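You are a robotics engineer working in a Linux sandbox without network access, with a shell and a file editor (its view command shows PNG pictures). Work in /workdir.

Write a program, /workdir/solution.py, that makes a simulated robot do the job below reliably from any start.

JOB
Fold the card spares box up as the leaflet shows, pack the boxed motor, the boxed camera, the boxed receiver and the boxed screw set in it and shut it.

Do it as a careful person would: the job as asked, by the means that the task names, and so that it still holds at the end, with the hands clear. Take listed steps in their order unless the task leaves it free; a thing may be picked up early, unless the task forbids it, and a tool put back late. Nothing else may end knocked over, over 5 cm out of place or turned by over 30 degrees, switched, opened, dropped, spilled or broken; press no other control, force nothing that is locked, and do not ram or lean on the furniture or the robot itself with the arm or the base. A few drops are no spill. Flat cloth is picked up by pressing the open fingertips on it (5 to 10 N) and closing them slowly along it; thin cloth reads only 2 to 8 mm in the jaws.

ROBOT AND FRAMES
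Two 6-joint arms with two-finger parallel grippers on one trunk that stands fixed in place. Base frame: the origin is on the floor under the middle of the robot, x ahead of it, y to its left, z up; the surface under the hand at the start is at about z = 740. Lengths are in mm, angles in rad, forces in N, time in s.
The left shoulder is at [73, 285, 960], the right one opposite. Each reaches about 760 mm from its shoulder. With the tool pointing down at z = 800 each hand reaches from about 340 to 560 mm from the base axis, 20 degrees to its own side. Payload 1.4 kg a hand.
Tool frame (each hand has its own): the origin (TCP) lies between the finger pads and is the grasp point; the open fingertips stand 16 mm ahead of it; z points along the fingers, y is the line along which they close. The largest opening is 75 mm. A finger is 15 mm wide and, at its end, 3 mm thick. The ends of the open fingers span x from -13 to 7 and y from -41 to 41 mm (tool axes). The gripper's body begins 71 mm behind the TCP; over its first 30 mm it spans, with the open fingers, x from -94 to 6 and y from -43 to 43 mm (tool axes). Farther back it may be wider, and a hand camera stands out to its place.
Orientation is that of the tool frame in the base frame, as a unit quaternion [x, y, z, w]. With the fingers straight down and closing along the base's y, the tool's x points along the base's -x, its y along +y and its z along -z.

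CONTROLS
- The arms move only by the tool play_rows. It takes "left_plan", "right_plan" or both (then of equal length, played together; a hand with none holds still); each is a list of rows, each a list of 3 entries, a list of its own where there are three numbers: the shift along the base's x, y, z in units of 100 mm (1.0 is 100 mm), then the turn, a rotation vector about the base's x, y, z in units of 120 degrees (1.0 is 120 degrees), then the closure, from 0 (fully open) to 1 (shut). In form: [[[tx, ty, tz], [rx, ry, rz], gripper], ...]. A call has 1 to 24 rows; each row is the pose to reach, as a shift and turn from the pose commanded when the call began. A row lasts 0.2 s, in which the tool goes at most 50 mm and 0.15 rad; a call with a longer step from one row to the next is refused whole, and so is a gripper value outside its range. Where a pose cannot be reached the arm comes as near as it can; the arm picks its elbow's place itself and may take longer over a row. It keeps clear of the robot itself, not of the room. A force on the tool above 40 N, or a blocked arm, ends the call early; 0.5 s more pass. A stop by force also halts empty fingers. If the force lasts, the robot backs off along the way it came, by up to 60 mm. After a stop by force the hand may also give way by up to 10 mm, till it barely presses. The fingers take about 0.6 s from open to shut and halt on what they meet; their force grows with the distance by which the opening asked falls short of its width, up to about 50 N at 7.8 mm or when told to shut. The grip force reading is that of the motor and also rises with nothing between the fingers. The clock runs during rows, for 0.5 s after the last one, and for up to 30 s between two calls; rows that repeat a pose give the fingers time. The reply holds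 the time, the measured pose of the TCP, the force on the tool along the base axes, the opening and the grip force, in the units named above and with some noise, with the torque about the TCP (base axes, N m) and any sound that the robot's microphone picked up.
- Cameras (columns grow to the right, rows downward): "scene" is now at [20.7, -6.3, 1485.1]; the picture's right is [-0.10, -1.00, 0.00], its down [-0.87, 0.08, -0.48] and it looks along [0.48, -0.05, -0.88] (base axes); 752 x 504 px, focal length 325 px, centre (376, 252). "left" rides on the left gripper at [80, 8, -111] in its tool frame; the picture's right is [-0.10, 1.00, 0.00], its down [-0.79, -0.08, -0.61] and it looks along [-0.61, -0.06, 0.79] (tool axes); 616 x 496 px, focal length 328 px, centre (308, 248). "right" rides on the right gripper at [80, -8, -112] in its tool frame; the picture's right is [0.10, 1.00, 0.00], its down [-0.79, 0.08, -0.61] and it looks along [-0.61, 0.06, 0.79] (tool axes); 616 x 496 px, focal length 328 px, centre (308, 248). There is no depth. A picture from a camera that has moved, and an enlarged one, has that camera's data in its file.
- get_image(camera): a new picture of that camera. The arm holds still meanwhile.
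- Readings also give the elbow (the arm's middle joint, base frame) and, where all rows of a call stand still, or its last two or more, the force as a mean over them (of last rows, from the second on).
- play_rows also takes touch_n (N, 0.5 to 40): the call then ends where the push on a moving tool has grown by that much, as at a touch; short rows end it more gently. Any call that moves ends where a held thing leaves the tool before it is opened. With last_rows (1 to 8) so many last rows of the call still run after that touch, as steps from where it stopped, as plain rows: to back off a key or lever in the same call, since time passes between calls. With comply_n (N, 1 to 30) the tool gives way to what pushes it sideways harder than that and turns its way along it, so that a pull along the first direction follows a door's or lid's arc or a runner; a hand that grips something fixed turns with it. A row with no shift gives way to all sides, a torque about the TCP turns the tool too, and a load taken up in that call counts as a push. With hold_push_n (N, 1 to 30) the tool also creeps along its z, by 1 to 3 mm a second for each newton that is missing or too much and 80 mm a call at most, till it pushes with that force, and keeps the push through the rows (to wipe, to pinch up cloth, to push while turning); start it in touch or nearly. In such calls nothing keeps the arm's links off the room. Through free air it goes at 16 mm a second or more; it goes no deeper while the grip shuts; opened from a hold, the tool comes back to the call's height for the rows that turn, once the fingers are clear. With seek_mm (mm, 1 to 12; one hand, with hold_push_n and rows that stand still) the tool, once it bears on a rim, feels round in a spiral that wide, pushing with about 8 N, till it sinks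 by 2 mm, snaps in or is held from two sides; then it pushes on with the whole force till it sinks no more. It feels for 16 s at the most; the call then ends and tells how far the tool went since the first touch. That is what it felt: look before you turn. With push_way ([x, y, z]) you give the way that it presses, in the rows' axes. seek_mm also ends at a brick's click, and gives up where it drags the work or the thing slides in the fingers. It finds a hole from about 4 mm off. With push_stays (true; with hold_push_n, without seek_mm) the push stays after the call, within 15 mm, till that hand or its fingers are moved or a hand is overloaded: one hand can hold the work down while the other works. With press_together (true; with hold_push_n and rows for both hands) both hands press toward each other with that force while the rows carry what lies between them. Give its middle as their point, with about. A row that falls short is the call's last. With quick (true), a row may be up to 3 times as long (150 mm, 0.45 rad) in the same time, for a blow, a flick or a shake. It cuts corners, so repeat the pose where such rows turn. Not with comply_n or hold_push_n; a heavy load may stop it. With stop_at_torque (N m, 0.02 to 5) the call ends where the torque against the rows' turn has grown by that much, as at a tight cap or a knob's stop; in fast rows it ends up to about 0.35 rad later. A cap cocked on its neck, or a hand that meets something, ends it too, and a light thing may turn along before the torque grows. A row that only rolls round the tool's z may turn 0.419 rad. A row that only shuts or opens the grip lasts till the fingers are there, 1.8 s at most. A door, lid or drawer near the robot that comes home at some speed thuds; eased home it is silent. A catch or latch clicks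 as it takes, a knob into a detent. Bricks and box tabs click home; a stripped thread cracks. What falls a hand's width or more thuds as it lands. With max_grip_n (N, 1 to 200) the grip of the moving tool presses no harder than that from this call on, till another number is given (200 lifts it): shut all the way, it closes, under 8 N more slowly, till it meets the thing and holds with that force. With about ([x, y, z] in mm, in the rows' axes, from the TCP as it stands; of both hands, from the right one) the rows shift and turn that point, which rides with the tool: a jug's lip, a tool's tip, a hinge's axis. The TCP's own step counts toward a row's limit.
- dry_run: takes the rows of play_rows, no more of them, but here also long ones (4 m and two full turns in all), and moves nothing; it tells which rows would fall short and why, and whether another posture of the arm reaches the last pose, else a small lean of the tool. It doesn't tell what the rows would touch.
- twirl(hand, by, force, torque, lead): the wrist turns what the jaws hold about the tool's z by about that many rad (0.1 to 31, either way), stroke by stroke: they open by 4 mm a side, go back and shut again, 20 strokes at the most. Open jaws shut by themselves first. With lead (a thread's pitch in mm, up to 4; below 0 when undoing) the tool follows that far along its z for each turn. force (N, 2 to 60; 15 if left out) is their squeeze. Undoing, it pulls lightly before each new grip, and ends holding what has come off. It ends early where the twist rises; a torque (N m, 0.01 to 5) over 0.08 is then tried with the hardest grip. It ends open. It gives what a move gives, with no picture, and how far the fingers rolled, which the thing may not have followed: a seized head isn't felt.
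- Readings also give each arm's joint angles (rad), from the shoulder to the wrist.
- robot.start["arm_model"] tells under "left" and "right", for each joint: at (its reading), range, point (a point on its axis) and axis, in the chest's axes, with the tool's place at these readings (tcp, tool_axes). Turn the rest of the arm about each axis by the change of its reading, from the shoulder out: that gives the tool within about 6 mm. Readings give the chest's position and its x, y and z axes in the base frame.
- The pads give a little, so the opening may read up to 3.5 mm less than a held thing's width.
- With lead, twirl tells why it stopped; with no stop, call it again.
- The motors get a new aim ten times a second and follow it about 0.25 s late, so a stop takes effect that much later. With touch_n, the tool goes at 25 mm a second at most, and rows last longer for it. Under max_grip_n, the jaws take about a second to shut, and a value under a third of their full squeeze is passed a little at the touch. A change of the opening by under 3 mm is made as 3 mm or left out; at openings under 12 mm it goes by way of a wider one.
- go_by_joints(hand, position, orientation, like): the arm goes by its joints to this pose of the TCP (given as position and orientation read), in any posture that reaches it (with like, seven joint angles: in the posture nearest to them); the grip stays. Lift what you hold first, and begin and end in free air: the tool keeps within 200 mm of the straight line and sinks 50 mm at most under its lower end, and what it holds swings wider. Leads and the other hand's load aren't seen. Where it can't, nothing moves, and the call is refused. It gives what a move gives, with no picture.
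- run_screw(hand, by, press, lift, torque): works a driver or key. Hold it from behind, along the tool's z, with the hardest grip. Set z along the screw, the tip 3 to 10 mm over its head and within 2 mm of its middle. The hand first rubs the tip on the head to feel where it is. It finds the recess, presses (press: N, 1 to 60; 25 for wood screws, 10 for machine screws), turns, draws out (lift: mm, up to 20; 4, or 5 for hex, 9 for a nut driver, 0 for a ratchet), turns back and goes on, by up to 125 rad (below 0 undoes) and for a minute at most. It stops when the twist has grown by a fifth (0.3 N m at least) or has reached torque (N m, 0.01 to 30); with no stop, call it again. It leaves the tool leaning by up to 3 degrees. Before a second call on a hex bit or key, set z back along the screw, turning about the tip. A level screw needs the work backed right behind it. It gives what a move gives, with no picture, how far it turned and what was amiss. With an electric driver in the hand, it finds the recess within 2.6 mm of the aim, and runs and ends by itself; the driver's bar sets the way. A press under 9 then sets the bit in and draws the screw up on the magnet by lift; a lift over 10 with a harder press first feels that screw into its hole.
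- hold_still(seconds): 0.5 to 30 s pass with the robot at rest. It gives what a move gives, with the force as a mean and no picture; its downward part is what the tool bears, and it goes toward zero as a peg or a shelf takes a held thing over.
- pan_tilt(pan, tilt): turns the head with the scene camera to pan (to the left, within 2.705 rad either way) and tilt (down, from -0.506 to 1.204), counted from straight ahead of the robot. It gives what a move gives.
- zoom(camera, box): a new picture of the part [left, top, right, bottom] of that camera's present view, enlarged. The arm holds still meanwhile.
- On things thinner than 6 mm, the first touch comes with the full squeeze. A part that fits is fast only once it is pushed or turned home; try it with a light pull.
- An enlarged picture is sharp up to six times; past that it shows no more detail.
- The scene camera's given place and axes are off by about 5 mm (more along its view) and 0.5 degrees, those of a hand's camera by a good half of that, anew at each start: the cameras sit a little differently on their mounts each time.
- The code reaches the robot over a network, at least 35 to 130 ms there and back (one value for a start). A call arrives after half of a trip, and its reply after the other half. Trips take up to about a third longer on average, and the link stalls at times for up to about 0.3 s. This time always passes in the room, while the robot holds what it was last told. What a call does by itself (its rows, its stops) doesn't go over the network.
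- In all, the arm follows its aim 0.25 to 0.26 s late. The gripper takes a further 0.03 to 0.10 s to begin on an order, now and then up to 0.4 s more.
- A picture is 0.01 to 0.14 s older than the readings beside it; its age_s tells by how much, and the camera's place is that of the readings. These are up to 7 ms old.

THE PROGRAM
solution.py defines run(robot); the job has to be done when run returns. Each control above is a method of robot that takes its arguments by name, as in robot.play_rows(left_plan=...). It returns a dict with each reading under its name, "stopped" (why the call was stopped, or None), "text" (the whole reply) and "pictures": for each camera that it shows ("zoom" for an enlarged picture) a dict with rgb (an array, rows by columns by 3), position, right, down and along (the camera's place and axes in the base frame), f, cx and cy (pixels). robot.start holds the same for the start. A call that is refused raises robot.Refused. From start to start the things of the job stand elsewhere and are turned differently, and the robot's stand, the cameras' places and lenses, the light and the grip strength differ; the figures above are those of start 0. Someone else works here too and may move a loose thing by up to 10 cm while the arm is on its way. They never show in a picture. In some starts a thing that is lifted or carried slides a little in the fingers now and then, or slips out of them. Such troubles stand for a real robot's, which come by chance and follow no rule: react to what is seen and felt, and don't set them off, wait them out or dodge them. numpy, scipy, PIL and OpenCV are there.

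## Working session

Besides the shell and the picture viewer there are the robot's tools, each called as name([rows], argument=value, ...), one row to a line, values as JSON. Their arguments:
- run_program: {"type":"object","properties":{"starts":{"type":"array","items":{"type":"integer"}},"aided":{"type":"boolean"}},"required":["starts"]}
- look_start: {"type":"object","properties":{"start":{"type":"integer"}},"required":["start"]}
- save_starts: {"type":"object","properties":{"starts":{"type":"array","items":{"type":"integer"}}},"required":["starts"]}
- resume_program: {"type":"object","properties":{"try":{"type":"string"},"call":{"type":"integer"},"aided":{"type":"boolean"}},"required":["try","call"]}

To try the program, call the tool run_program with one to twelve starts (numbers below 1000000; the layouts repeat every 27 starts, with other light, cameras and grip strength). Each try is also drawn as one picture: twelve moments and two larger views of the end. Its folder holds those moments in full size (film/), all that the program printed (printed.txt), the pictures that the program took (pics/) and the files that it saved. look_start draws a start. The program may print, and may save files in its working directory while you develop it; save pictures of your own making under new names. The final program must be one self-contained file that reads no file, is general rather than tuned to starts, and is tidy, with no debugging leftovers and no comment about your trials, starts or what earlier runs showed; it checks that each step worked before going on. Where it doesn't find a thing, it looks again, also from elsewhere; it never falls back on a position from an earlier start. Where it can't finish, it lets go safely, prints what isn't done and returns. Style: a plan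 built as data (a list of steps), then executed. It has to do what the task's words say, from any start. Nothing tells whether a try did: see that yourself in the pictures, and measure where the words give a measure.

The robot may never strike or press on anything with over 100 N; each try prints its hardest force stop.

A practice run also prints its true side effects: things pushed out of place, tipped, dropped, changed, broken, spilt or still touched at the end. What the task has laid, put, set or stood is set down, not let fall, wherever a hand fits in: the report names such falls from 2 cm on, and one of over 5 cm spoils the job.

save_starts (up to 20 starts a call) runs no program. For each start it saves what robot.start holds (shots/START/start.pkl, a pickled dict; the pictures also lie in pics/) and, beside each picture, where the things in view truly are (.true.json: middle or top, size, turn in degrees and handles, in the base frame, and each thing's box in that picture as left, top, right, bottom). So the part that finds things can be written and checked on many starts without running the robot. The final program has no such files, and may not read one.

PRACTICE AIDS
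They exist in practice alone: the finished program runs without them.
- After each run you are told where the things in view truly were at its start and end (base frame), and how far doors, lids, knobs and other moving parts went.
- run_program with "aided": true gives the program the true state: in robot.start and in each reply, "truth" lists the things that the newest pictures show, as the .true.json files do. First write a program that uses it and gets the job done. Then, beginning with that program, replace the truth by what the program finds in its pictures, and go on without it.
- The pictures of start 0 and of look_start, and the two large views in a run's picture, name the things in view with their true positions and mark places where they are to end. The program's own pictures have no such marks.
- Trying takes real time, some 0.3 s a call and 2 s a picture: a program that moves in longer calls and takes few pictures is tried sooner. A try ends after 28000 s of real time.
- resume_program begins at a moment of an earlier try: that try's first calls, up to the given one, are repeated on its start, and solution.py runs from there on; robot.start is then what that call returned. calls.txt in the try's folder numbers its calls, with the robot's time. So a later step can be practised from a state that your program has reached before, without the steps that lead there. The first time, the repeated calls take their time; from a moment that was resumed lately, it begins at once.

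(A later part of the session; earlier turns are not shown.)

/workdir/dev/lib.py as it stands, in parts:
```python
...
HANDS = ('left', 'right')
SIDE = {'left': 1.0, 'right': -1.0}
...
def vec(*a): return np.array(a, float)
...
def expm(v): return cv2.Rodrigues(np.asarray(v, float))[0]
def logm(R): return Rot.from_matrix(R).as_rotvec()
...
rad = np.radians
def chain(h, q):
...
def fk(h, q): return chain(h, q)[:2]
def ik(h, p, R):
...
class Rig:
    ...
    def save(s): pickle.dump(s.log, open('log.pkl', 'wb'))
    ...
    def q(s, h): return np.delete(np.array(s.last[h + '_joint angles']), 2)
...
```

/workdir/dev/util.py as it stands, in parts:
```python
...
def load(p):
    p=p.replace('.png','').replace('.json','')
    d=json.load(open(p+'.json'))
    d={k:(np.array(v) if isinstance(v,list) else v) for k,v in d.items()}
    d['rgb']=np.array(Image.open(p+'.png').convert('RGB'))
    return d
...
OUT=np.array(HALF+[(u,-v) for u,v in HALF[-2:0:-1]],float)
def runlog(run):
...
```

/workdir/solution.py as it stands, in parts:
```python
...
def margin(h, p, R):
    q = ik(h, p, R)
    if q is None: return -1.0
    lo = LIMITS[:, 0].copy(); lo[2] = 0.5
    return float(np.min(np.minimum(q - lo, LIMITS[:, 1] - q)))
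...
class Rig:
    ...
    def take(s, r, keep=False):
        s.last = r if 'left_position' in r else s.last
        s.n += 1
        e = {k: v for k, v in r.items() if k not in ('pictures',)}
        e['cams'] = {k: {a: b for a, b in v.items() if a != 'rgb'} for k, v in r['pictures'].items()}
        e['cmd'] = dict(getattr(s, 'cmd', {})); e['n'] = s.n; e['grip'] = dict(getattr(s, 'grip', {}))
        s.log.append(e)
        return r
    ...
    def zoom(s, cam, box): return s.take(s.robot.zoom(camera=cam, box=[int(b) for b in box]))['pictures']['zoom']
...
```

```bash
cd /workdir; cat > dev/a2.py <<'EOF'
import sys; sys.path.insert(0,'/workdir/dev')
from util import *; from lib import *
from scipy.optimize import least_squares
np.set_printoptions(precision=2)
data=pickle.load(open('/workdir/dev/cal.pkl','rb'))
def grav(h,q):
    p,R,pts,ax=chain(h,q)
    coms=[(1,(pts[1]+pts[2])/2,1.4),(2,(pts[2]+pts[3])/2,1.0),(3,(pts[3]+pts[4])/2,.45),(4,pts[4]+R[:,2]*20,.4),(5,pts[4]+R[:,2]*85,.6)]
    return np.array([sum(np.cross(c-pts[j],-Z*m*9.81)@ax[j]/1000 for k,c,m in coms if k>=j) for j in range(6)])
for mode in ['off','off+g','off+base','off+g+base']:
  print(mode)
  for (run,h),L in data.items():
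    L=[d for d in L[:15] if d['n']>170 and d['r']<.3 and d['sd']<2]
    for d in L: d['qq']=ik(h,d['p'],d['R']); d['g']=grav(h,d['qq'])
    def res(x,full=True):
        r=[]
        for d in L:
            p,R=fk(h,d['qq']+rad(x[:6]+d['g']*np.r_[0,x[12:15],x[14],0]))
            B=expm(rad(x[15:18])); b=vec(60,300*SIDE[h],900); p=b+B@(p-b)+x[18:21]; R=B@R
            ct=d['R'].T@(d['c']-d['p'])
            Dm=R@expm(rad(x[6:9]))@d['R'].T; cm=p+R@(ct+x[9:12])
            r.append(np.r_[np.degrees(logm(Dm@d['D'].T))*4,cm+Dm@(d['p']-d['c'])-d['p']-d['dp']])
        if not full: return np.array(r)
        return np.r_[np.ravel(r),x[:6]/10,x[6:9]/.6,x[9:12]/6,x[12:15]*(.5 if '+g' in mode else 1e3),x[15:]*(.05 if 'base' in mode else 1e3)]
    x=least_squares(res,np.zeros(21),loss='soft_l1').x; r=res(x,False)
    print(run[-3:],h[0],len(L),'rms deg %.2f mm %.2f'%(r[:,:3].std()/4,r[:,3:].std()),'q',x[:6],'cam',x[6:12].round(1),x[12:15] if '+g' in mode else '',x[15:].round(1) if 'base' in mode else '')
EOF
python3 dev/a2.py
```

```text
off
rt1 l 14 rms deg 0.24 mm 1.70 q [ 0.9  -2.59  5.97 -7.43  0.54  1.82] cam [ 0.1  0.2  0.  -0.9 -1.  -5.1]  
rt1 r 15 rms deg 0.19 mm 1.27 q [-0.57 -0.03  1.05 -0.9  -0.62 -1.53] cam [ 0.2 -0.3 -0.   1.4  1.2  2.4]  
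t14 l 14 rms deg 0.31 mm 2.95 q [-1.3   2.65 -3.89  4.43 -0.61  1.72] cam [-0.2 -0.1  0.1  1.9 -2.1 -2.6]  
t14 r 13 rms deg 0.35 mm 1.65 q [-1.99  1.37 -1.69  3.59 -1.03 -2.18] cam [ 0.4 -0.1  0.   0.9 -1.8 -2.1]  
t25 l 15 rms deg 0.22 mm 0.96 q [-1.34  0.43 -0.22  0.34 -2.76 -2.61] cam [-0.2 -0.2 -0.   1.1  1.9 -2. ]  
t25 r 7 rms deg 0.23 mm 4.19 q [  1.66  -8.13  11.34 -12.72   1.9    2.06] cam [-0.1  0.2  0.  -0.2 -1.3 14.4]  
off+g
rt1 l 14 rms deg 0.22 mm 1.45 q [ 0.82 -5.06  6.42 -6.58  0.41  1.75] cam [ 0.   0.3  0.  -1.  -0.9 -2.1] [ 0.22 -0.18  1.11] 
rt1 r 15 rms deg 0.18 mm 1.21 q [-0.57 -1.64  1.44 -0.94 -0.62 -1.51] cam [ 0.2 -0.2 -0.   1.1  1.3  3.9] [ 0.12 -0.04  0.57] 
t14 l 14 rms deg 0.31 mm 2.78 q [-1.3   3.1  -3.95  4.49 -0.61  1.75] cam [-0.2 -0.   0.1  1.8 -1.8 -2.1] [-0.05 -0.    0.35] 
t14 r 13 rms deg 0.35 mm 1.58 q [-2.01  1.76 -1.43  3.57 -1.03 -2.2 ] cam [ 0.4 -0.1 -0.   1.  -1.5 -1.7] [-0.04 -0.06  0.36] 
t25 l 15 rms deg 0.18 mm 0.89 q [-1.3   0.14 -0.63  0.57 -2.82 -2.56] cam [-0.3 -0.1 -0.   1.1  2.3 -1.3] [0.02 0.09 0.53] 
t25 r 7 rms deg 0.30 mm 3.52 q [  1.77 -13.29  10.85 -12.74   1.94   2.22] cam [-0.2  0.4  0.  -0.6 -1.4 13.5] [0.46 0.13 0.08] 
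off+base
rt1 l 14 rms deg 0.18 mm 0.59 q [ 0.03 -0.18  0.82 -4.22 -0.07  1.02] cam [ 0.1  0.1 -0.  -0.9  0.5 -2. ]  [  0.5  -0.6  -0.1 -13.7   1.   -2.6]
rt1 r 15 rms deg 0.15 mm 0.77 q [-0.09  0.04  0.19 -0.58 -1.93 -1.17] cam [ 0.1 -0.2 -0.   0.4  0.2  3.6]  [-1.3 -0.8 -0.4 -1.  -3.5  1.4]
t14 l 14 rms deg 0.19 mm 0.86 q [-0.05  0.3   0.38  2.67 -1.1   2.55] cam [ 0.  -0.   0.   1.6 -0.6 -3.1]  [ 0.5 -0.4  0.2 14.9  3.3 -1.8]
t14 r 13 rms deg 0.19 mm 0.85 q [-0.06 -0.96  1.49  2.78 -1.44 -0.45] cam [ 0.1 -0.2  0.   0.9 -1.7 -2.1]  [-0.7 -0.5 -0.2 16.9 -3.4 -2.6]
t25 l 15 rms deg 0.19 mm 0.66 q [-0.17 -0.16  0.6  -0.18 -3.25 -2.15] cam [-0.1 -0.2 -0.   1.   2.9 -2.2]  [ 0.6 -0.1  0.7  3.1  2.1  0.8]
t25 r 7 rms deg 0.12 mm 1.16 q [ 0.02  1.86 -1.92 -6.27  1.29  0.34] cam [-0.1  0.1 -0.  -1.5  0.1  5.2]  [  1.1  -2.    0.1 -35.6  -3.2  -4.5]
off+g+base
rt1 l 14 rms deg 0.12 mm 0.53 q [ 0.02 -0.7   1.26 -3.96 -0.15  0.94] cam [ 0.   0.1 -0.  -0.9  0.4 -0.3] [ 0.05 -0.1   0.87] [  0.4  -0.6  -0.1 -13.3   0.7  -1.3]
rt1 r 15 rms deg 0.12 mm 0.74 q [-0.09 -0.44  0.13 -0.31 -1.92 -1.18] cam [ 0.2 -0.1 -0.   0.3  0.4  4.2] [ 0.05 -0.    0.58] [-0.9 -1.1 -0.4 -0.6 -3.2 -1. ]
t14 l 14 rms deg 0.14 mm 0.79 q [-0.05  0.55  0.08  2.6  -1.12  2.61] cam [ 0.   0.   0.   1.3 -0.6 -2.1] [-0.    0.07  0.56] [ 0.5 -0.5  0.2 14.9  3.5 -0.1]
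t14 r 13 rms deg 0.17 mm 0.81 q [-0.06 -1.27  1.93  3.01 -1.53 -0.43] cam [ 0.1 -0.1  0.   0.8 -1.8 -1.3] [ 0.05 -0.15  0.55] [-0.5 -0.8 -0.2 17.  -3.5 -3.8]
t25 l 15 rms deg 0.16 mm 0.60 q [-0.17  0.12  0.17  0.11 -3.32 -2.14] cam [-0.3 -0.1 -0.   1.   2.9 -1.1] [0.01 0.02 0.55] [ 0.4 -0.3  0.7  2.5  2.5  1.4]
t25 r 7 rms deg 0.14 mm 0.90 q [ 0.09  0.89 -3.72 -7.    1.66  0.79] cam [-0.2  0.2 -0.  -2.   0.5  4.4] [ 0.02  0.55 -0.8 ] [  0.7  -1.5   0.4 -34.3  -5.4  -3. ]
```

```bash
cd /workdir
cat > dev/a3.py <<'EOF'
import sys; sys.path.insert(0,'/workdir/dev')
from util import *; from lib import *
np.set_printoptions(precision=2)
def grav(h,q):
    p,R,pts,ax=chain(h,q)
    coms=[(1,(pts[1]+pts[2])/2,1.4),(2,(pts[2]+pts[3])/2,1.0),(3,(pts[3]+pts[4])/2,.45),(4,pts[4]+R[:,2]*20,.4),(5,pts[4]+R[:,2]*85,.6)]
    return np.array([sum(np.cross(c-pts[j],-Z*m*9.81)@ax[j]/1000 for k,c,m in coms if k>=j) for j in range(6)])
W=np.full((6*220,6*280,3),255,np.uint8); row=0
for run in ['005_start1','005_start14','005_start25']:
    log=runlog('/workdir/runs/'+run)
    for h in HANDS:
        prev=None; cnt=0
        for j in range(6):
            for d in range(-3,4): cv2.line(W,(j*280+5,row*220+110-d*35),(j*280+275,row*220+110-d*35),(200,200,200) if d else (0,0,0))
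        for e in log:
            if h in e['cams'] and 'file' in e and cnt<14:
                cnt+=1
                p,R=e['cmd'][h]; qc=ik(h,p,R)
                if prev is not None:
                    qb=ik(h,p+.05*(prev[0]-p),expm(.05*logm(prev[1]@R.T))@R); q=np.delete(e[h+'_joint angles'],2); g=grav(h,q)
                    for j in range(6):
                        x=(abs(g[j])/[1,14,10,3,3,1][j]) if j in(1,2,3,4) else np.random.rand()
                        v=qc[j]-qb[j]
                        cv2.circle(W,(int(j*280+10+x*260),int(row*220+110-np.degrees(q[j]-qc[j])*35)),4 if abs(v)>.004 else 2,(255,0,0) if v>0 else (0,0,255),-1)
                prev=(p,R)
        row+=1
Image.fromarray(W).resize((1260,990)).save('/workdir/pics/m.png')
EOF
python3 dev/a3.py
```

```text
(no output)
```

View /workdir/pics/m.png

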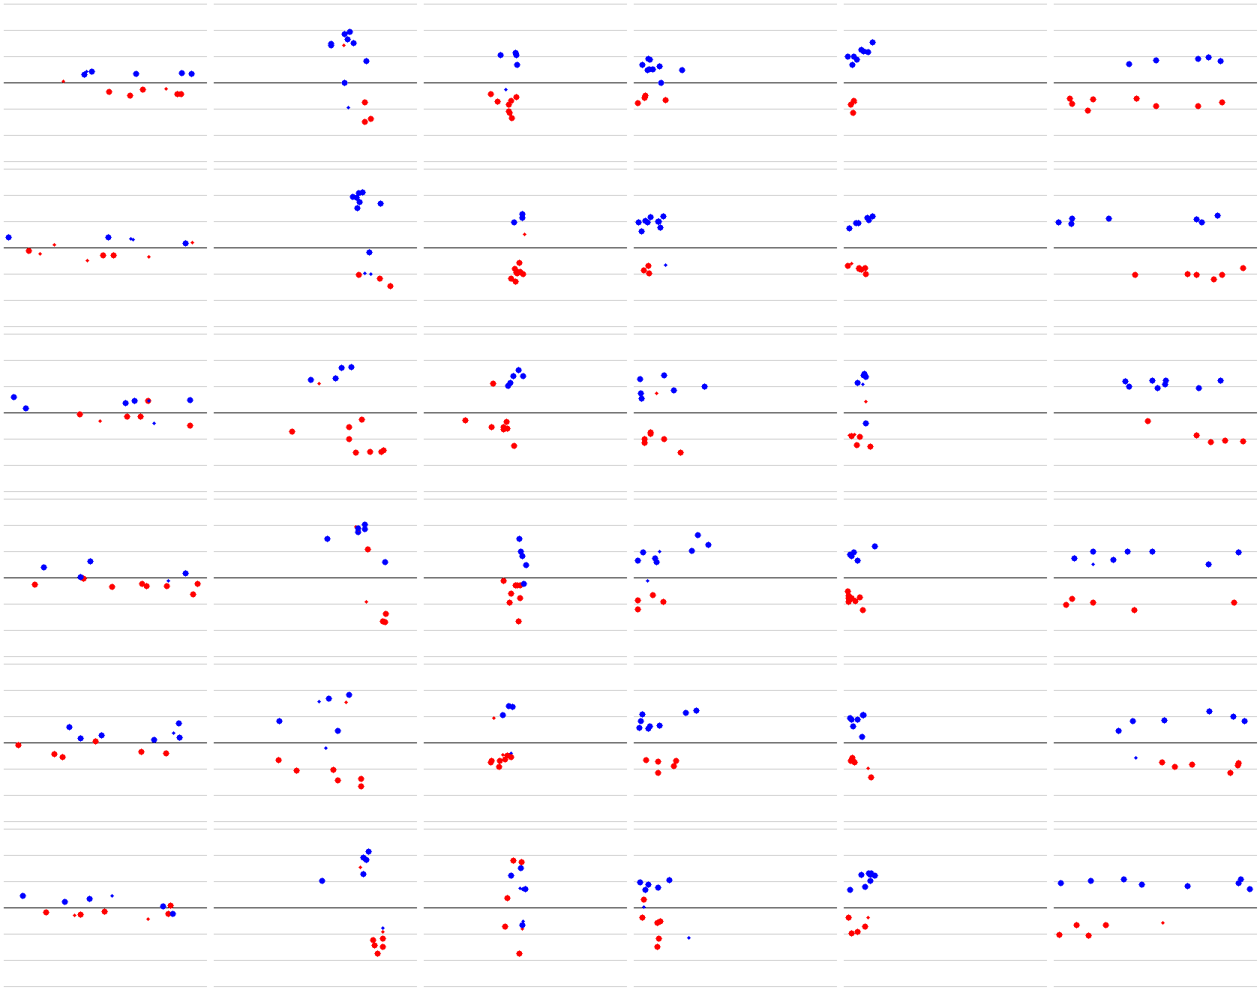

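```bash
cd /workdir; cat > dev/a4.py <<'EOF'
import sys; sys.path.insert(0,'/workdir/dev')
from util import *; from lib import *
np.set_printoptions(precision=2)
for run in ['005_start1','005_start14','005_start25']:
    log=runlog('/workdir/runs/'+run)
    for h in HANDS:
        A=[];B=[]
        for e in log:
            if 'short by' in e['text'] and h+' hand' in e['text']: break
            if h in e['cams'] and 'file' in e:
                q=np.delete(e[h+'_joint angles'],2); p,R,pts,ax=chain(h,q)
                tau=np.sum(ax*(np.cross(p-pts,e[h+'_force'])+e[h+'_torque']),1)
                A.append(q-ik(h,*e['cmd'][h])); B.append(tau)
        A=np.array(A);B=np.array(B)
        k=np.array([np.polyfit(A[:,j],B[:,j],1) for j in range(6)])
        print(run,h,len(A),'kp',k[:,0],'bias',k[:,1],'res deg',np.degrees(((B-k[:,1])/k[:,0]-A).std(0)))
EOF
python3 dev/a4.py
```

```text
005_start1 left 26 kp [ 17466.96 -12799.43  66215.55 -51696.46  -2115.62    277.73] bias [ -30.87  148.73 -124.14  -97.37   20.93   -5.34] res deg [ 1.08  1.68  0.38  0.69  2.66 22.16]
005_start1 right 16 kp [ 15064.74  -8416.57  61717.63 -42032.93  -4396.37   -257.98] bias [ -3.89  89.65  52.55  77.24 -34.65   1.88] res deg [ 1.7   3.58  0.49  1.07  1.79 20.8 ]
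005_start14 left 22 kp [-14289.27  -9155.63  49881.22 -34618.39   -425.01    941.13] bias [ 128.76  119.55 -132.91   62.73  -26.01    6.98] res deg [ 1.48  2.98  0.66  0.92 14.75  6.53]
005_start14 right 26 kp [ 12920.26 -13143.01  57499.5  -44088.21  -1373.23   1049.37] bias [-54.85 180.34 -85.48 160.78  21.54  -3.53] res deg [2.53 2.38 0.75 1.02 5.85 5.82]
005_start25 left 26 kp [ 13996.02  -6807.64  63639.88 -37170.75  -2695.01  -1076.73] bias [ -16.99   19.16 -104.65    2.5     3.67    5.48] res deg [1.76 3.24 0.39 0.76 2.87 4.13]
005_start25 right 26 kp [ 18393.98 -10227.53  54460.17 -13329.72   1339.19  -2695.11] bias [  48.89  212.05 -186.66   84.77  -19.94  -32.35] res deg [1.32 3.   0.75 3.78 5.51 3.12]
```

```bash
cd /workdir; sed -i "s/np.cross(p-pts,e\[h+'_force'\])/np.cross(p-pts,e[h+'_force'])\/1000/" dev/a4.py; python3 dev/a4.py | head -3; cat > dev/a5.py <<'EOF'
import sys; sys.path.insert(0,'/workdir/dev')
from util import *; from lib import *
np.set_printoptions(precision=2)
for run in ['005_start1','005_start14','005_start25']:
    log=runlog('/workdir/runs/'+run)
    for h in HANDS:
        A=[];B=[]
        for e in log:
            if 'short by' in e['text'] and h+' hand' in e['text']: break
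            if h in e['cams'] and 'file' in e:
                q=np.delete(e[h+'_joint angles'],2); p,R,pts,ax=chain(h,q)
                J=np.cross(ax,p-pts)/1000
                A.append(np.linalg.pinv(J)*(q-ik(h,*e['cmd'][h]))); B.append(e[h+'_force'])
        A=np.vstack(A);B=np.ravel(B); k=np.linalg.lstsq(A,B,rcond=None)[0]
        print(run,h,k,(A@k-B).std().round(2),B.std().round(2))
EOF
python3 dev/a5.py
```

```text
005_start1 left 26 kp [ 14.27 -11.83  64.19 -48.4    0.75   2.73] bias [-0.03  0.14 -0.12 -0.1   0.03 -0.  ] res deg [1.29 1.71 0.4  0.73 8.53 2.37]
005_start1 right 16 kp [ 16.16  -7.37  60.16 -40.36  -1.18   2.06] bias [-0.01  0.09  0.05  0.08 -0.04  0.01] res deg [1.54 4.   0.49 1.08 6.76 2.44]
005_start14 left 22 kp [-13.17  -8.38  48.8  -32.85   2.16   2.84] bias [ 0.12  0.13 -0.12  0.07 -0.03  0.01] res deg [1.62 3.16 0.67 0.97 3.06 2.27]
005_start1 left [ 22.    16.78 106.85  11.37   2.65  25.86] 1.11 2.25
005_start1 right [ 11.56  11.53  91.19 -25.89 -10.28 236.18] 1.27 2.67
005_start14 left [-12.96  19.71  82.39   9.25  -5.62 102.32] 1.33 2.19
005_start14 right [ -9.22  13.31  83.31 -20.14 -22.49  53.59] 1.77 2.85
005_start25 left [17.65 17.3  97.25 11.5  -0.62 10.05] 1.13 1.97
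005_start25 right [ 25.66  20.85  66.56  10.71  -5.2  -85.28] 1.55 2.41
```

```bash
cd /workdir
mkdir -p src; cat > src/10_math.py <<'EOF'
import cv2
import numpy as np
from scipy.ndimage import map_coordinates
from scipy.optimize import least_squares
from scipy.spatial.transform import Rotation

# ---------------------------------------------------------------- geometry

X, Y, Z = np.eye(3)
rad, deg = np.radians, np.degrees
TABLE = 740.0


class Failed(Exception):
    """A step could not be done."""


def vec(*values):
    return np.array(values, float)


def norm(v):
    return float(np.linalg.norm(v))


def unit(v):
    return np.asarray(v, float) / norm(v)


def expm(v):
    return cv2.Rodrigues(np.asarray(v, float))[0]


def logm(R):
    return Rotation.from_matrix(R).as_rotvec()


def rx(a):
    return expm(X * a)


def ry(a):
    return expm(Y * a)


def rz(a):
    return expm(Z * a)


def frame(z, x):
    """Tool orientation with the fingers along z and the camera side toward x."""
    z = unit(z)
    x = unit(np.asarray(x, float) - z * np.dot(x, z))
    return np.column_stack([x, np.cross(z, x), z])


DOWN = frame(-Z, -X)


EOF
cat > src/20_arm.py <<'EOF'
# ---------------------------------------------------------------- arms

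HANDS = ("left", "right")
SIDE = {"left": 1.0, "right": -1.0}
OTHER = {"left": "right", "right": "left"}
JOINT_LOW = vec(-2.583, -1.536, 0.42, -1.536, 0.035, -2.059)
JOINT_HIGH = vec(3.019, 2.059, 3.054, 1.536, 3.107, 2.059)
TOOL_AT_ZERO = np.array([[0.0, 0, 1], [0, 1, 0], [-1, 0, 0]])
WRIST_TO_TCP = vec(44, 0, 166.3)
TCP_TO_TIP = vec(0, 0, 16)
FULL_OPENING = 75.0


def chain(hand, q):
    """TCP position and orientation, and each joint's point and axis."""
    s = -SIDE[hand]
    base = vec(60, 300 * SIDE[hand], 960)
    R0 = rz(s * q[0])
    R1 = R0 @ ry(q[1])
    R2 = R1 @ ry(q[2] - np.pi / 2)
    R3 = R2 @ ry(q[3])
    R4 = R3 @ rz(-s * (q[4] - np.pi / 2))
    R = R4 @ rx(s * q[5]) @ TOOL_AT_ZERO
    shoulder = base + 20 * R0[:, 0]
    elbow = shoulder + 264 * R1[:, 2]
    forearm = elbow + R2 @ vec(245, 0, 60)
    wrist = forearm + 74 * R3[:, 0]
    points = np.array([base, shoulder, elbow, forearm, wrist, wrist])
    axes = np.array([s * Z, R0[:, 1], R0[:, 1], R0[:, 1], -s * R3[:, 2], s * R4[:, 0]])
    return wrist + R @ WRIST_TO_TCP, R, points, axes


def inverse(hand, p, R):
    """Joint angles for a TCP pose; beyond reach the elbow comes out straight."""
    s = -SIDE[hand]
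    w = p - R @ WRIST_TO_TCP - vec(60, 300 * SIDE[hand], 960)
    yaw = np.arctan2(w[1], w[0])
    M = rz(-yaw) @ R @ TOOL_AT_ZERO.T
    pitch, swing = np.arctan2(-M[2, 0], M[0, 0]), np.arcsin(np.clip(M[1, 0], -1, 1))
    M = rz(-swing) @ ry(-pitch) @ M
    out, up = np.hypot(w[0], w[1]) - 20 - 74 * np.cos(pitch), w[2] + 74 * np.sin(pitch)
    a, b, d = 264.0, np.hypot(245, 60), np.hypot(out, up)
    q1 = np.arctan2(out, up) - np.arccos(np.clip((a * a + d * d - b * b) / (2 * a * d), -1, 1))
    q2 = np.pi - np.arccos(np.clip((a * a + b * b - d * d) / (2 * a * b), -1, 1)) + np.arctan2(60, 245)
    return vec(s * yaw, q1, q2, pitch - q1 - q2 + np.pi / 2, np.pi / 2 - s * swing,
               s * np.arctan2(M[2, 1], M[1, 1]))


def slack(q):
    """How far the nearest joint is from its end, in rad."""
    return float(np.minimum(q - JOINT_LOW, JOINT_HIGH - q).min())


class Arm:
    """One arm: where its fingertips truly are, and how its joints trail their aim.

    error holds joint offsets (6), base turn (3) and shift (3), camera turn (3)
    and shift (3), and the wrist's droop under its own weight.
    """

    ERROR_MEAN = np.r_[np.zeros(18), rad(0.55)]
    ERROR_SPREAD = np.r_[rad([0.2, 0.5, 0.6, 5, 3, 3]), rad([0.7, 0.7, 1.0]), 25, 15, 6,
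                         rad([0.3] * 3), 2.5, 2.5, 3, rad(0.15)]

    def __init__(self, hand, start):
        self.hand = hand
        self.base = vec(60, 300 * SIDE[hand], 900)
        self.error = self.ERROR_MEAN.copy()
        self.read(start)
        p, R = chain(hand, self.q)[:2]
        self.aim = (p, R)
        self.goal = self.q.copy()
        self.opening = float(start[hand + "_width"])
        self.way = np.zeros(6)
        self.band = rad([0.35, 1.6, 0.85, 0.9, 0.9, 0.9])
        self.bias = np.zeros(6)
        lens = Camera.of(start["pictures"][hand])
        self.mount = (R.T @ (lens.p - p), R.T @ lens.R)

    def read(self, reply):
        q = np.delete(np.array(reply[self.hand + "_joint angles"], float), 2)
        p, _, points, axes = chain(self.hand, q)
        jacobian = np.cross(axes, p - points).T
        miss = np.array(reply[self.hand + "_position"]) - p
        self.q = q + jacobian.T @ np.linalg.solve(jacobian @ jacobian.T + 1e4 * np.eye(3), miss)
        self.width = float(reply[self.hand + "_width"])
        self.force = np.array(reply[self.hand + "_force"], float)

    def offsets(self, q, error):
        _, R, points, axes = chain(self.hand, q)
        hand_mass = points[4] + 59 * R[:, 2]
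        link_mass = (points[3] + points[4]) / 2
        droop = np.zeros(6)
        droop[3] = np.cross(hand_mass - points[3] + 0.45 * (link_mass - points[3]), -Z) @ axes[3]
        droop[4] = np.cross(hand_mass - points[4], -Z) @ axes[4]
        return error[:6] + error[18] * 0.00981 * droop

    def pose(self, q=None, error=None):
        """True pose of the point midway between the fingertips."""
        q = self.q if q is None else q
        error = self.error if error is None else error
        p, R = chain(self.hand, q + self.offsets(q, error))[:2]
        lean = expm(error[6:9])
        return self.base + lean @ (p + R @ TCP_TO_TIP - self.base) + error[9:12], lean @ R

    def joints(self, tip, R):
        """Joint readings at which the fingertips truly have this pose."""
        lean = expm(self.error[6:9]).T
        p = self.base + lean @ (tip - R @ TCP_TO_TIP - self.error[9:12] - self.base)
        q = inverse(self.hand, p, lean @ R)
        return q - self.offsets(q, self.error)

    def lens(self, q=None, error=None):
        """True pose of the hand camera."""
        error = self.error if error is None else error
        tip, R = self.pose(q, error)
        return tip + R @ (self.mount[0] + error[15:18] - TCP_TO_TIP), R @ expm(error[12:15]) @ self.mount[1]

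    def lead(self, q):
        """The aim that draws the joints to q against their friction."""
        step = q - self.goal
        self.way = np.clip(self.way + step / rad(0.12), -1, 1)
        self.goal = q
        aim = np.clip(q + self.way * self.band + self.bias, JOINT_LOW - 0.05 * np.eye(6)[2] + 0.02, JOINT_HIGH - 0.02)
        return chain(self.hand, aim)[:2]

    def learn(self):
        """After a move through free air, adapt to what each joint fell short by."""
        short = np.clip(self.goal - self.q, -rad(1), rad(1)) * (np.abs(self.way) > 0.99)
        self.band = np.clip(self.band + 0.2 * short * self.way, rad(0.1), rad(2.5))
        self.bias += 0.15 * short


class Rig:
    """Both arms and the cameras, in true coordinates."""

    def __init__(self, robot):
        self.robot = robot
        self.arm = {hand: Arm(hand, robot.start) for hand in HANDS}
        self.scene = Camera.of(robot.start["pictures"]["scene"])
        self.heard = []

    def note(self, reply):
        for arm in self.arm.values():
            arm.read(reply)
        return reply

    def send(self, rows, **options):
        """Play rows of (joint angles, opening) for one or both hands; False if stopped."""
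        aims = {hand: [(*self.arm[hand].lead(q), opening) for q, opening in rows[hand]] for hand in rows}
        last = {hand: (*self.arm[hand].aim, self.arm[hand].opening) for hand in rows}
        aims = subdivide(last, aims, 49.0, 0.148)
        for first in range(0, len(next(iter(aims.values()))), 24):
            plans = {}
            for hand in rows:
                arm, part = self.arm[hand], aims[hand][first:first + 24]
                plans[hand + "_plan"] = [
                    [((p - arm.aim[0]) / 100).tolist(), (logm(R @ arm.aim[1].T) / rad(120)).tolist(),
                     float(np.clip(1 - opening / FULL_OPENING, 0, 1))] for p, R, opening in part]
                arm.aim, arm.opening = part[-1][:2], part[-1][2]
            reply = self.note(self.robot.play_rows(**plans, **options))
            if reply["stopped"]:
                for hand in rows:
                    arm = self.arm[hand]
                    arm.aim, arm.goal, arm.way = chain(hand, arm.q)[:2], arm.q.copy(), np.zeros(6)
                return False
        return True

    def goal(self, hand):
        arm = self.arm[hand]
        return (*arm.pose(arm.goal), arm.opening)

    def move(self, paths, speed=150.0, rest=0, **options):
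        """Lead the fingertips through (point, orientation, opening); None keeps the value before."""
        dense = subdivide({hand: self.goal(hand) for hand in paths}, paths, speed * 0.2, min(0.11, speed / 500))
        rows = {hand: [(self.arm[hand].joints(p, R), opening) for p, R, opening in dense[hand]] for hand in paths}
        return self.send({hand: r + r[-1:] * rest for hand, r in rows.items()}, **options)

    def travel(self, goals, speed=200.0):
        """Go straight to poses in free air, turning each wrist the way its joints allow."""
        paths = {}
        for hand, (p, R, opening) in goals.items():
            arm = self.arm[hand]
            p0, q0, q1 = self.goal(hand)[0], arm.goal, arm.joints(p, R)
            paths[hand] = [(p0 + t * (p - p0), arm.pose(q0 + t * (q1 - q0))[1], opening)
                           for t in (0.2, 0.4, 0.6, 0.8, 0.94, 0.985, 1)]
        done = self.move(paths, speed)
        if done:
            for hand in goals:
                self.arm[hand].learn()
        return done

    def settle(self, hands, within=1.2, tries=4):
        """Nudge the joints that came to rest off their goal."""
        for _ in range(tries):
            off = [h for h in hands if norm(self.arm[h].pose()[0] - self.goal(h)[0]) > within]
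            if not off:
                break
            for hand in off:
                arm = self.arm[hand]
                short = arm.goal - arm.q
                matters = np.abs(short) > rad([0.07, 0.07, 0.08, 0.13, 0.15, 0.4])
                same = matters & (short * arm.way > 0) & (np.abs(arm.way) > 0.99)
                arm.band = arm.band + same * np.minimum(np.abs(short), rad(0.6)) * 0.45
                arm.bias = arm.bias + same * np.clip(short, -rad(0.6), rad(0.6)) * 0.45
                arm.way = np.where(matters, np.sign(short), arm.way)
            self.send({h: [(self.arm[h].goal, self.arm[h].opening)] for h in off})

    def look(self, hand):
        """A picture of a hand camera, with that camera's true pose."""
        picture = self.robot.get_image(camera=hand)["pictures"][hand]
        return Camera.of(picture).placed(*self.arm[hand].lens())

    def overview(self, points):
        """An enlarged picture of the scene camera that holds these points."""
        height, width = self.scene.rgb.shape[:2]
        pixels = self.scene.project(np.asarray(points, float))
        size = vec(width, height)
        half = size * min(0.5, max(np.max(np.ptp(pixels, axis=0) / size) / 2, 1 / 12))
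        middle = np.clip((pixels.min(0) + pixels.max(0)) / 2, half, size - half)
        box = [int(round(v)) for v in np.r_[middle - half, middle + half]]
        picture = self.robot.zoom(camera="scene", box=box)["pictures"]["zoom"]
        return Camera.of(picture).placed(self.scene.p, self.scene.R)


def subdivide(start, paths, shift, turn):
    """Fill in equally long lists of poses so that no step exceeds shift and turn."""
    dense = {hand: [] for hand in paths}
    for poses in zip(*paths.values()):
        end = {hand: tuple(old if new is None else new for new, old in zip(pose, start[hand]))
               for hand, pose in zip(paths, poses)}
        steps = {hand: (end[hand][0] - start[hand][0], logm(end[hand][1] @ start[hand][1].T)) for hand in paths}
        count = max(1, *(int(np.ceil(max(norm(d) / shift, norm(w) / turn))) for d, w in steps.values()))
        for hand, (d, w) in steps.items():
            p, R, opening = start[hand]
            dense[hand] += [(p + t * d, expm(t * w) @ R, opening + t * (end[hand][2] - opening))
                            for t in np.arange(1, count + 1) / count]
        start = end
    return dense


EOF
cat > src/30_vision.py <<'EOF'
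# ---------------------------------------------------------------- seeing the flat blank
# Box coordinates: u from the front wall toward the lid, v to the left, w up from the table.

CARD = 2.7
HALF_OUTLINE = [
    (303, 76.3), (265.5, 87.6), (265.5, 93.2), (259, 93.2), (245, 129.8), (169.3, 129.8), (152, 120.8),
    (139, 111), (130, 100), (128, 93.2), (122.7, 93.2), (122.7, 97.2), (73.3, 97.2), (73.3, 100.2),
    (126.2, 100.2), (126.2, 130.3), (106.5, 140.3), (73.3, 140.3), (73.3, 142.1), (-73.3, 142.1),
    (-73.3, 140.3), (-112.5, 140.3), (-132.7, 130.3), (-132.7, 100.2), (-73.3, 100.2), (-73.3, 98.3),
    (-123, 98.3), (-123, 94.4), (-172.4, 91.4), (-172.4, 71), (-175.4, 69.5), (-175.4, 37.5), (-172.4, 36)]
OUTLINE = np.array(HALF_OUTLINE + [(u, -v) for u, v in HALF_OUTLINE[::-1]])


class Camera:
    """A picture with the pinhole that took it; the columns of R are right, down and along."""

    def __init__(self, rgb, p, R, f, centre):
        self.rgb, self.p, self.R, self.f, self.centre = rgb, p, R, f, centre

    @classmethod
    def of(cls, picture):
        axes = np.column_stack([picture["right"], picture["down"], picture["along"]])
        return cls(np.asarray(picture["rgb"]), np.array(picture["position"], float), expm(logm(axes)),
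                   float(picture["f"]), vec(picture["cx"], picture["cy"]))

    def placed(self, p, R):
        return Camera(self.rgb, p, R, self.f, self.centre)

    def nudged(self, x):
        return self.placed(self.p + x[3:], expm(x[:3]) @ self.R)

    def project(self, points):
        local = (points - self.p) @ self.R
        return self.centre + self.f * local[..., :2] / np.maximum(local[..., 2:], 1.0)

    def plan_view(self, image, corner, size, scale, z):
        """The image as seen from above on the level z; rows run along x, columns along y."""
        x, y = np.meshgrid(*(c + np.arange(0, s, scale) for c, s in zip(corner, size)), indexing="ij")
        pixels = self.project(np.stack([x, y, np.full(x.shape, z)], -1)).astype(np.float32) - 0.5
        return cv2.remap(image, pixels[..., 0], pixels[..., 1], cv2.INTER_LINEAR, borderMode=cv2.BORDER_REPLICATE)

    def blocked(self):
        """Where the picture shows the black hands, with a margin."""
        value = cv2.blur(self.rgb.max(2), (3, 3))
        dark = (value < 0.36 * np.percentile(value, 97)).astype(np.uint8)
        return cv2.dilate(cv2.morphologyEx(dark, cv2.MORPH_OPEN, np.ones((7, 7))), np.ones((9, 9)))


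def sample(image, pixels, order=1, outside=0.0):
    return map_coordinates(image, [pixels[..., 1] - 0.5, pixels[..., 0] - 0.5], order=order, cval=outside)


def outline_points(middle, angle):
    """Points along the flat blank's rim, their outward normals, and which of them face a slit."""
    points, normals = [], []
    for a, b in zip(OUTLINE, np.roll(OUTLINE, -1, 0)):
        length = norm(b - a)
        along = (b - a) / length
        for t in np.linspace(1.5, length - 1.5, int(length / 3) if length > 8 else 0):
            points.append([*(a + t * along), CARD])
            normals.append([along[1], -along[0], 0])
    points, normals = np.array(points), np.array(normals)
    slit = (np.abs(np.abs(points[:, 1]) - 99) < 2.5) & (np.abs(normals[:, 1]) > 0.99)
    return points @ rz(angle).T + vec(*middle, TABLE), normals @ rz(angle).T, slit


def image_normals(camera, points, tangents, outward):
    pixels = camera.project(points)
    t = camera.project(points + tangents) - pixels
    n = np.stack([t[:, 1], -t[:, 0]], 1) / np.maximum(np.linalg.norm(t, axis=1), 1e-9)[:, None]
    return pixels, n * np.sign(np.sum(n * (camera.project(points + outward) - pixels), 1))[:, None]


def find_edges(image, blocked, pixels, normals, reach, least):
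    """Offset along each normal to the steepest fall in brightness, and whether there is one."""
    steps = np.arange(-reach, reach + 0.1, 0.5)
    spots = pixels[:, None] + normals[:, None] * steps[None, :, None]
    fall = -np.gradient(sample(image, spots), axis=1) * (1 - sample(blocked, spots, 0, 1))
    fall[:, [0, -1]] = 0
    row, best = np.arange(len(pixels)), np.clip(fall.argmax(1), 1, len(steps) - 2)
    a, b, c = fall[row, best - 1], fall[row, best], fall[row, best + 1]
    offset = steps[best] + 0.25 * np.clip((a - c) / (a - 2 * b + c - 1e-9), -2, 2)
    return offset, (b > least) & (a > 0) & (c > 0)


def robust_step(jacobian, offsets, prior, wide, narrow):
    """Least squares that gives outliers less and less say; also the information matrix."""
    x = np.zeros(jacobian.shape[1])
    for scale in np.geomspace(wide, narrow, 8):
        weight = (1 + ((offsets - jacobian @ x) / scale) ** 2) ** -1.5
        information = jacobian.T @ (jacobian * weight[:, None]) + prior
        x = np.linalg.solve(information, jacobian.T @ (weight * offsets))
    return x, information


def log_blue(camera, blur):
    return cv2.GaussianBlur(np.log(camera.rgb[..., 2].astype(np.float32) + 15), (0, 0), blur)


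def search_blank(camera):
    """Rough middle and heading of the flat blank in a picture of the scene camera."""
    scale, corner, half = 3.0, vec(-120, -560), 112
    view = camera.plan_view(log_blue(camera, 1.0), corner, (1110, 1350), scale, TABLE + CARD)
    view = np.clip(view, np.percentile(view, 99) - 0.75, None)
    best = (-np.inf, None, None)
    for angle in rad(np.arange(-60, 61, 2.5)):
        inside = np.zeros((2 * half + 1, 2 * half + 1), np.float32)
        polygon = OUTLINE @ rz(angle)[:2, :2].T / scale + half
        cv2.fillPoly(inside, [np.round(polygon[:, ::-1]).astype(np.int32)], 1)
        template = inside - cv2.GaussianBlur(inside, (0, 0), 4)
        _, score, _, (col, row) = cv2.minMaxLoc(cv2.matchTemplate(view, template, cv2.TM_CCORR))
        if score > best[0]:
            best = (score, corner + scale * vec(row + half, col + half), angle)
    return best[1:]


def search_camera(camera, pivot, middle, angle):
    """Rough pose of a hand camera that may be turned by some degrees about the fingertips."""
    points, normals, slit = outline_points(middle, angle)
    points, normals = points[~slit][::3], normals[~slit][::3]
    image, blocked = log_blue(camera, 1.5), camera.blocked()
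    random = np.random.default_rng(0)
    mean, spread = np.zeros(6), np.diag(np.r_[rad([4.5, 4.5, 3]), 8, 8, 6] ** 2)

    def candidate(x):
        return camera.placed(pivot + expm(x[:3]) @ (camera.p - pivot) + x[3:], expm(x[:3]) @ camera.R)

    for gap in (14, 10, 7, 5, 3.5):
        pairs = np.array([points - gap * normals, points + gap * normals])
        tried = random.multivariate_normal(mean, spread, 1200)
        pixels = np.array([candidate(x).project(pairs) for x in tried])
        value, seen = sample(image, pixels, 0), sample(blocked, pixels, 0, 1).max(1) == 0
        score = np.sum(seen * (np.clip(value[:, 0] - value[:, 1], 0, 0.35) - 0.1), 1)
        elite = tried[np.argsort(-score)[:40]]
        mean, spread = elite.mean(0), 1.5 * np.cov(elite.T)
    return candidate(mean)


def fit_camera(camera, middle, angle, reaches=(14, 9, 6, 4, 3, 3)):
    """Camera pose that lays the blank's rim on its edges, its covariance and the count of hits."""
    points, normals, slit = outline_points(middle, angle)
    tangents, blocked = np.cross(Z, normals), camera.blocked()
    coarse = log_blue(camera, 2.0)
    fine = cv2.GaussianBlur(camera.rgb[..., 2].astype(np.float32), (0, 0), 0.7)
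    probes = np.diag([1e-4] * 3 + [1e-2] * 3)
    for reach in reaches:
        pixels, n = image_normals(camera, points, tangents, normals)
        if reach > 6:
            offsets, found = find_edges(coarse, blocked, pixels, n, reach, 0.015)
            found &= ~slit
        else:
            offsets, found = find_edges(fine, blocked, pixels, n, reach, 4.0)
        jacobian = np.stack([np.sum((camera.nudged(d).project(points) - pixels) * n, 1) / d.sum() for d in probes], 1)
        x, information = robust_step(jacobian[found], offsets[found], np.diag([1.0] * 3 + [1e-3] * 3),
                                     reach / 2, max(reach / 15, 0.4))
        camera = camera.nudged(x)
    hits = int(np.sum(np.abs(offsets - jacobian @ x)[found] < 0.6))
    return camera, np.linalg.inv(information), hits


EOF
cat > src/40_calib.py <<'EOF'
# ---------------------------------------------------------------- finding the blank, calibrating the arms

# Wrist pitch, swing and roll (degrees) of the views from which a hand looks at the blank.
CALIBRATION_VIEWS = [(85, 0, 0), (75, 25, 60), (55, -15, 100), (95, -25, 45), (60, 0, 0), (95, 25, -45),
                     (55, 15, -100), (75, -25, -60), (90, 0, -90), (70, 20, 0), (90, 0, 90), (70, -20, 0)]


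def rest_pose(hand):
    return vec(270, 345 * SIDE[hand], 990), DOWN, 0.0


def park(rig, hands=HANDS):
    rig.travel({hand: rest_pose(hand) for hand in hands})


def blank_corners(middle, angle, margin=25):
    grown = OUTLINE + margin * np.sign(OUTLINE)
    return np.c_[grown, np.zeros(len(grown))] @ rz(angle).T + vec(*middle, TABLE)


def find_blank(rig):
    """Middle and heading of the flat blank; levels the scene camera on it."""
    wide = rig.overview([(x, y, TABLE) for x in (120, 820) for y in (-250, 500)])
    middle, angle = search_blank(wide)
    close = rig.overview(blank_corners(middle, angle))
    fitted, _, hits = fit_camera(close, middle, angle)
    if hits < 250:
        return None
    rig.scene = rig.scene.placed(fitted.p, fitted.R)
    return middle, angle


def viewpoint(arm, target, pitch, swing, roll):
    """A pose with these wrist angles from which the hand camera sees target, or None."""
    toward = unit((target - arm.base) * vec(1, 1, 0))
    R = rz(np.arctan2(toward[1], toward[0])) @ ry(rad(pitch)) @ rz(rad(swing)) @ rx(rad(roll)) @ TOOL_AT_ZERO
    sight = R @ arm.mount[1] @ unit([0, -0.22, 1])
    offset = R @ (arm.mount[0] - TCP_TO_TIP)
    if sight[2] > -0.35:
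        return None
    tip = target - sight * (105 + offset[2]) / -sight[2] - offset
    for retreat in range(0, 200, 15):
        if slack(arm.joints(tip - retreat * toward, R)) > 0.15:
            return tip - retreat * toward, R, 0.0
    return None


def fit_arm(arm, views):
    """Adapt the arm's errors to views of (joint readings, camera pose, covariance); their misfits."""
    whiteners = []
    for q, p, _, covariance in views:
        _, _, points, axes = chain(arm.hand, q)
        play = np.c_[axes, np.cross(axes, p - points)].T * rad([0.1, 0.04, 0.05, 0.1, 0.1, 0.1])
        floor = np.diag(np.r_[rad([0.05] * 3), 0.2, 0.2, 0.2] ** 2)
        whiteners.append(np.linalg.inv(np.linalg.cholesky(covariance + play @ play.T + floor)))

    def misfits(x):
        rows = []
        for (q, p, R, _), whitener in zip(views, whiteners):
            lens_p, lens_R = arm.lens(q, arm.ERROR_MEAN + x * arm.ERROR_SPREAD)
            rows.append(whitener @ np.r_[logm(lens_R @ R.T), lens_p - p])
        return np.array(rows)

    x = (arm.error - arm.ERROR_MEAN) / arm.ERROR_SPREAD
    x = least_squares(lambda x: np.r_[misfits(x).ravel(), x], x, loss="soft_l1", f_scale=2.0, max_nfev=15).x
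    arm.error = arm.ERROR_MEAN + x * arm.ERROR_SPREAD
    return np.sqrt(np.mean(misfits(x) ** 2, 1))


def calibrate(rig, hand, middle, angle):
    """Look at the flat blank from several sides to learn where the fingertips truly are."""
    arm, views = rig.arm[hand], []
    target = vec(*middle, TABLE) + rz(angle) @ vec(10, 0, 0)
    for angles in CALIBRATION_VIEWS:
        pose = viewpoint(arm, target, *angles)
        if pose is None:
            continue
        rig.travel({hand: pose})
        camera = rig.look(hand)
        if len(views) < 2:
            camera = search_camera(camera, arm.pose()[0], middle, angle)
        camera, covariance, hits = fit_camera(camera, middle, angle)
        dbg("view", hand, angles, hits, "lag", arm.pose()[0] - pose[0], deg(arm.q - arm.goal))
        if hits > 110 and np.sqrt(covariance.diagonal()[3:].max()) < 3:
            views.append((arm.q, camera.p, camera.R, covariance))
            misfit = fit_arm(arm, views)
            if len(views) >= 8:
                break
    park(rig, [hand])
    if len(views) < 5 or np.median(misfit) > 2.5:
        raise Failed("the %s hand's camera could not be set against the blank" % hand)
    dbg(hand, "misfit", misfit, "err", deg(arm.error[:9]), arm.error[9:12], arm.error[15:18], "band", deg(arm.band), deg(arm.bias))


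EOF
cat > dev/dbg.py <<'EOF'
# ---- dev only
import pickle, base64, zlib, time, traceback
np.set_printoptions(suppress=True, precision=1, linewidth=200)
_OUT = []
def dbg(*a):
    _OUT.append(' '.join('%.2f' % x if isinstance(x, float) else str(x) for x in a))
class Spy:
    """wraps robot: logs calls, keeps truth"""
    def __init__(s, robot, n0=0):
        s._r = robot; s.start = robot.start; s.Refused = robot.Refused; s.n = n0; s.log = []; s.T = {}; s.cams = []; s.states = {}
        s._truth(robot.start)
    def _truth(s, r):
        t = r.get('truth') or []
        for a in (t['things'] if isinstance(t, dict) else t): s.T[a['name'].replace('card spares box ', '')] = dict(a, n=s.n)
    def __getattr__(s, name):
        f = getattr(s._r, name)
        def call(**kw):
            r = f(**kw); s.n += 1; s._truth(r)
            extra = [l for l in r['text'].split('\n') if l and not l.startswith(('t:', 'left_', 'right_', 'chest', 'head', 'left joints', 'right joints'))]
            if extra and name not in ('get_image', 'zoom'): dbg('  #', s.n, ' | '.join(extra)[:260])
            s.log.append(dict({k: v for k, v in r.items() if k not in ('pictures', 'text')}, n=s.n, name=name))
            return r
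        return call
    def show(s, tag=''):
        b = s.T.get('card spares box')
        if not b: return
        ab = {'inner wall': 'in', 'wall top': 'top', 'front wall': 'F', 'back wall': 'B', 'left side': 'L', 'right side': 'R', 'lid': 'lid'}
        dbg(s.n, tag, '| box', b['centre'], b['yaw'], b['tilt'], '' if b['n'] == s.n else '(old)', ' '.join('%s=%.0f' % (ab.get(k) or ''.join(w[0] for w in k.split()), t['now']) for k, t in sorted(s.T.items()) if 'now' in t and t['n'] == s.n and abs(t['now']) > .5))
def _wrap(name):
    f = getattr(Rig, name)
    def g(self, *a, **k):
        c = f(self, *a, **k)
        SPY.cams.append(dict(n=SPY.n, p=c.p, R=c.R, f=c.f, centre=c.centre, T=dict(SPY.T), kind=a[0] if name == 'look' else 'scene', q={h: self.arm[h].q for h in HANDS}, width={h: self.arm[h].width for h in HANDS}, error={h: self.arm[h].error for h in HANDS}))
        return c
    setattr(Rig, name, g)
_wrap('look'); _wrap('overview')
def mark(rig, tag, **extra):
    SPY.states[tag] = dict(n=SPY.n, arms={h: pickle.loads(pickle.dumps(rig.arm[h].__dict__)) for h in HANDS}, scene=(rig.scene.p, rig.scene.R, rig.scene.f, rig.scene.centre), extra=pickle.loads(pickle.dumps(extra)))
    dbg('MARK', tag, 'call', SPY.n)
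def begin(robot):
    global SPY
    if STATE is None:
        SPY = Spy(robot); return Rig(SPY), None
    st = pickle.loads(zlib.decompress(base64.b64decode(STATE)))
    SPY = Spy(robot, st['n']); rig = Rig.__new__(Rig); rig.robot = SPY; rig.heard = []; rig.arm = {}
    for h in HANDS:
        rig.arm[h] = Arm.__new__(Arm); rig.arm[h].__dict__.update(st['arms'][h])
    rig.scene = Camera(np.zeros((504, 752, 3), np.uint8), *st['scene'])
    return rig, st['extra']
def run(robot):
    rig, st = begin(robot)
    try: experiment(rig, st)
    except Exception: dbg(traceback.format_exc()); print('EXC')
    pickle.dump(dict(log=SPY.log, cams=SPY.cams, states=SPY.states), open('log.pkl', 'wb'))
    open('out.txt', 'w').write('\n'.join(_OUT) + '\n')
EOF
cat > dev/b.sh <<'EOF'
#!/bin/bash
# b.sh EXP.py [RUN TAG]
cd /workdir
{ cat src/*.py dev/dbg.py
if [ -n "$2" ]; then python3 -c "
import pickle,zlib,base64,glob,sys
r=sorted(glob.glob('runs/$2*'))[-1]
s=pickle.load(open(r+'/log.pkl','rb'))['states']['$3']
print('STATE = %r'%base64.b64encode(zlib.compress(pickle.dumps(s))).decode()); print('resume',r[5:],s['n'],file=sys.stderr)"
else echo "STATE = None"; fi
cat $1; } > solution.py
python3 -c "import solution"
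EOF
cat > dev/o <<'EOF'
#!/bin/bash
cd /workdir/runs; n=${1:-$(ls | sort -n | tail -1 | cut -d_ -f1)}; for d in $n*; do echo "== $d"; cat $d/out.txt; done
EOF
chmod +x dev/b.sh dev/o
cat > dev/e3.py <<'EOF'
def experiment(rig, st):
    park(rig)
    middle, angle = find_blank(rig)
    dbg('blank', middle, float(deg(angle))); SPY.show()
    for h in HANDS: calibrate(rig, h, middle, angle)
    mark(rig, 'cal', middle=middle, angle=angle)
    rng = np.random.default_rng(1)
    for h in HANDS:
        a = rig.arm[h]
        for i in range(4):
            p = vec(*middle, 800) + vec(rng.uniform(-80, 0), SIDE[h] * rng.uniform(40, 140), 0); R = rx(-SIDE[h] * .4) @ DOWN
            rig.travel({h: (p, R, 0.)}); e = [a.pose()[0] - p]
            for k in range(4): rig.settle([h], .5, 1); e.append(a.pose()[0] - p)
            dbg(h, *e)
        park(rig, [h])
EOF
dev/b.sh dev/e3.py
```

```text
(no output)
```

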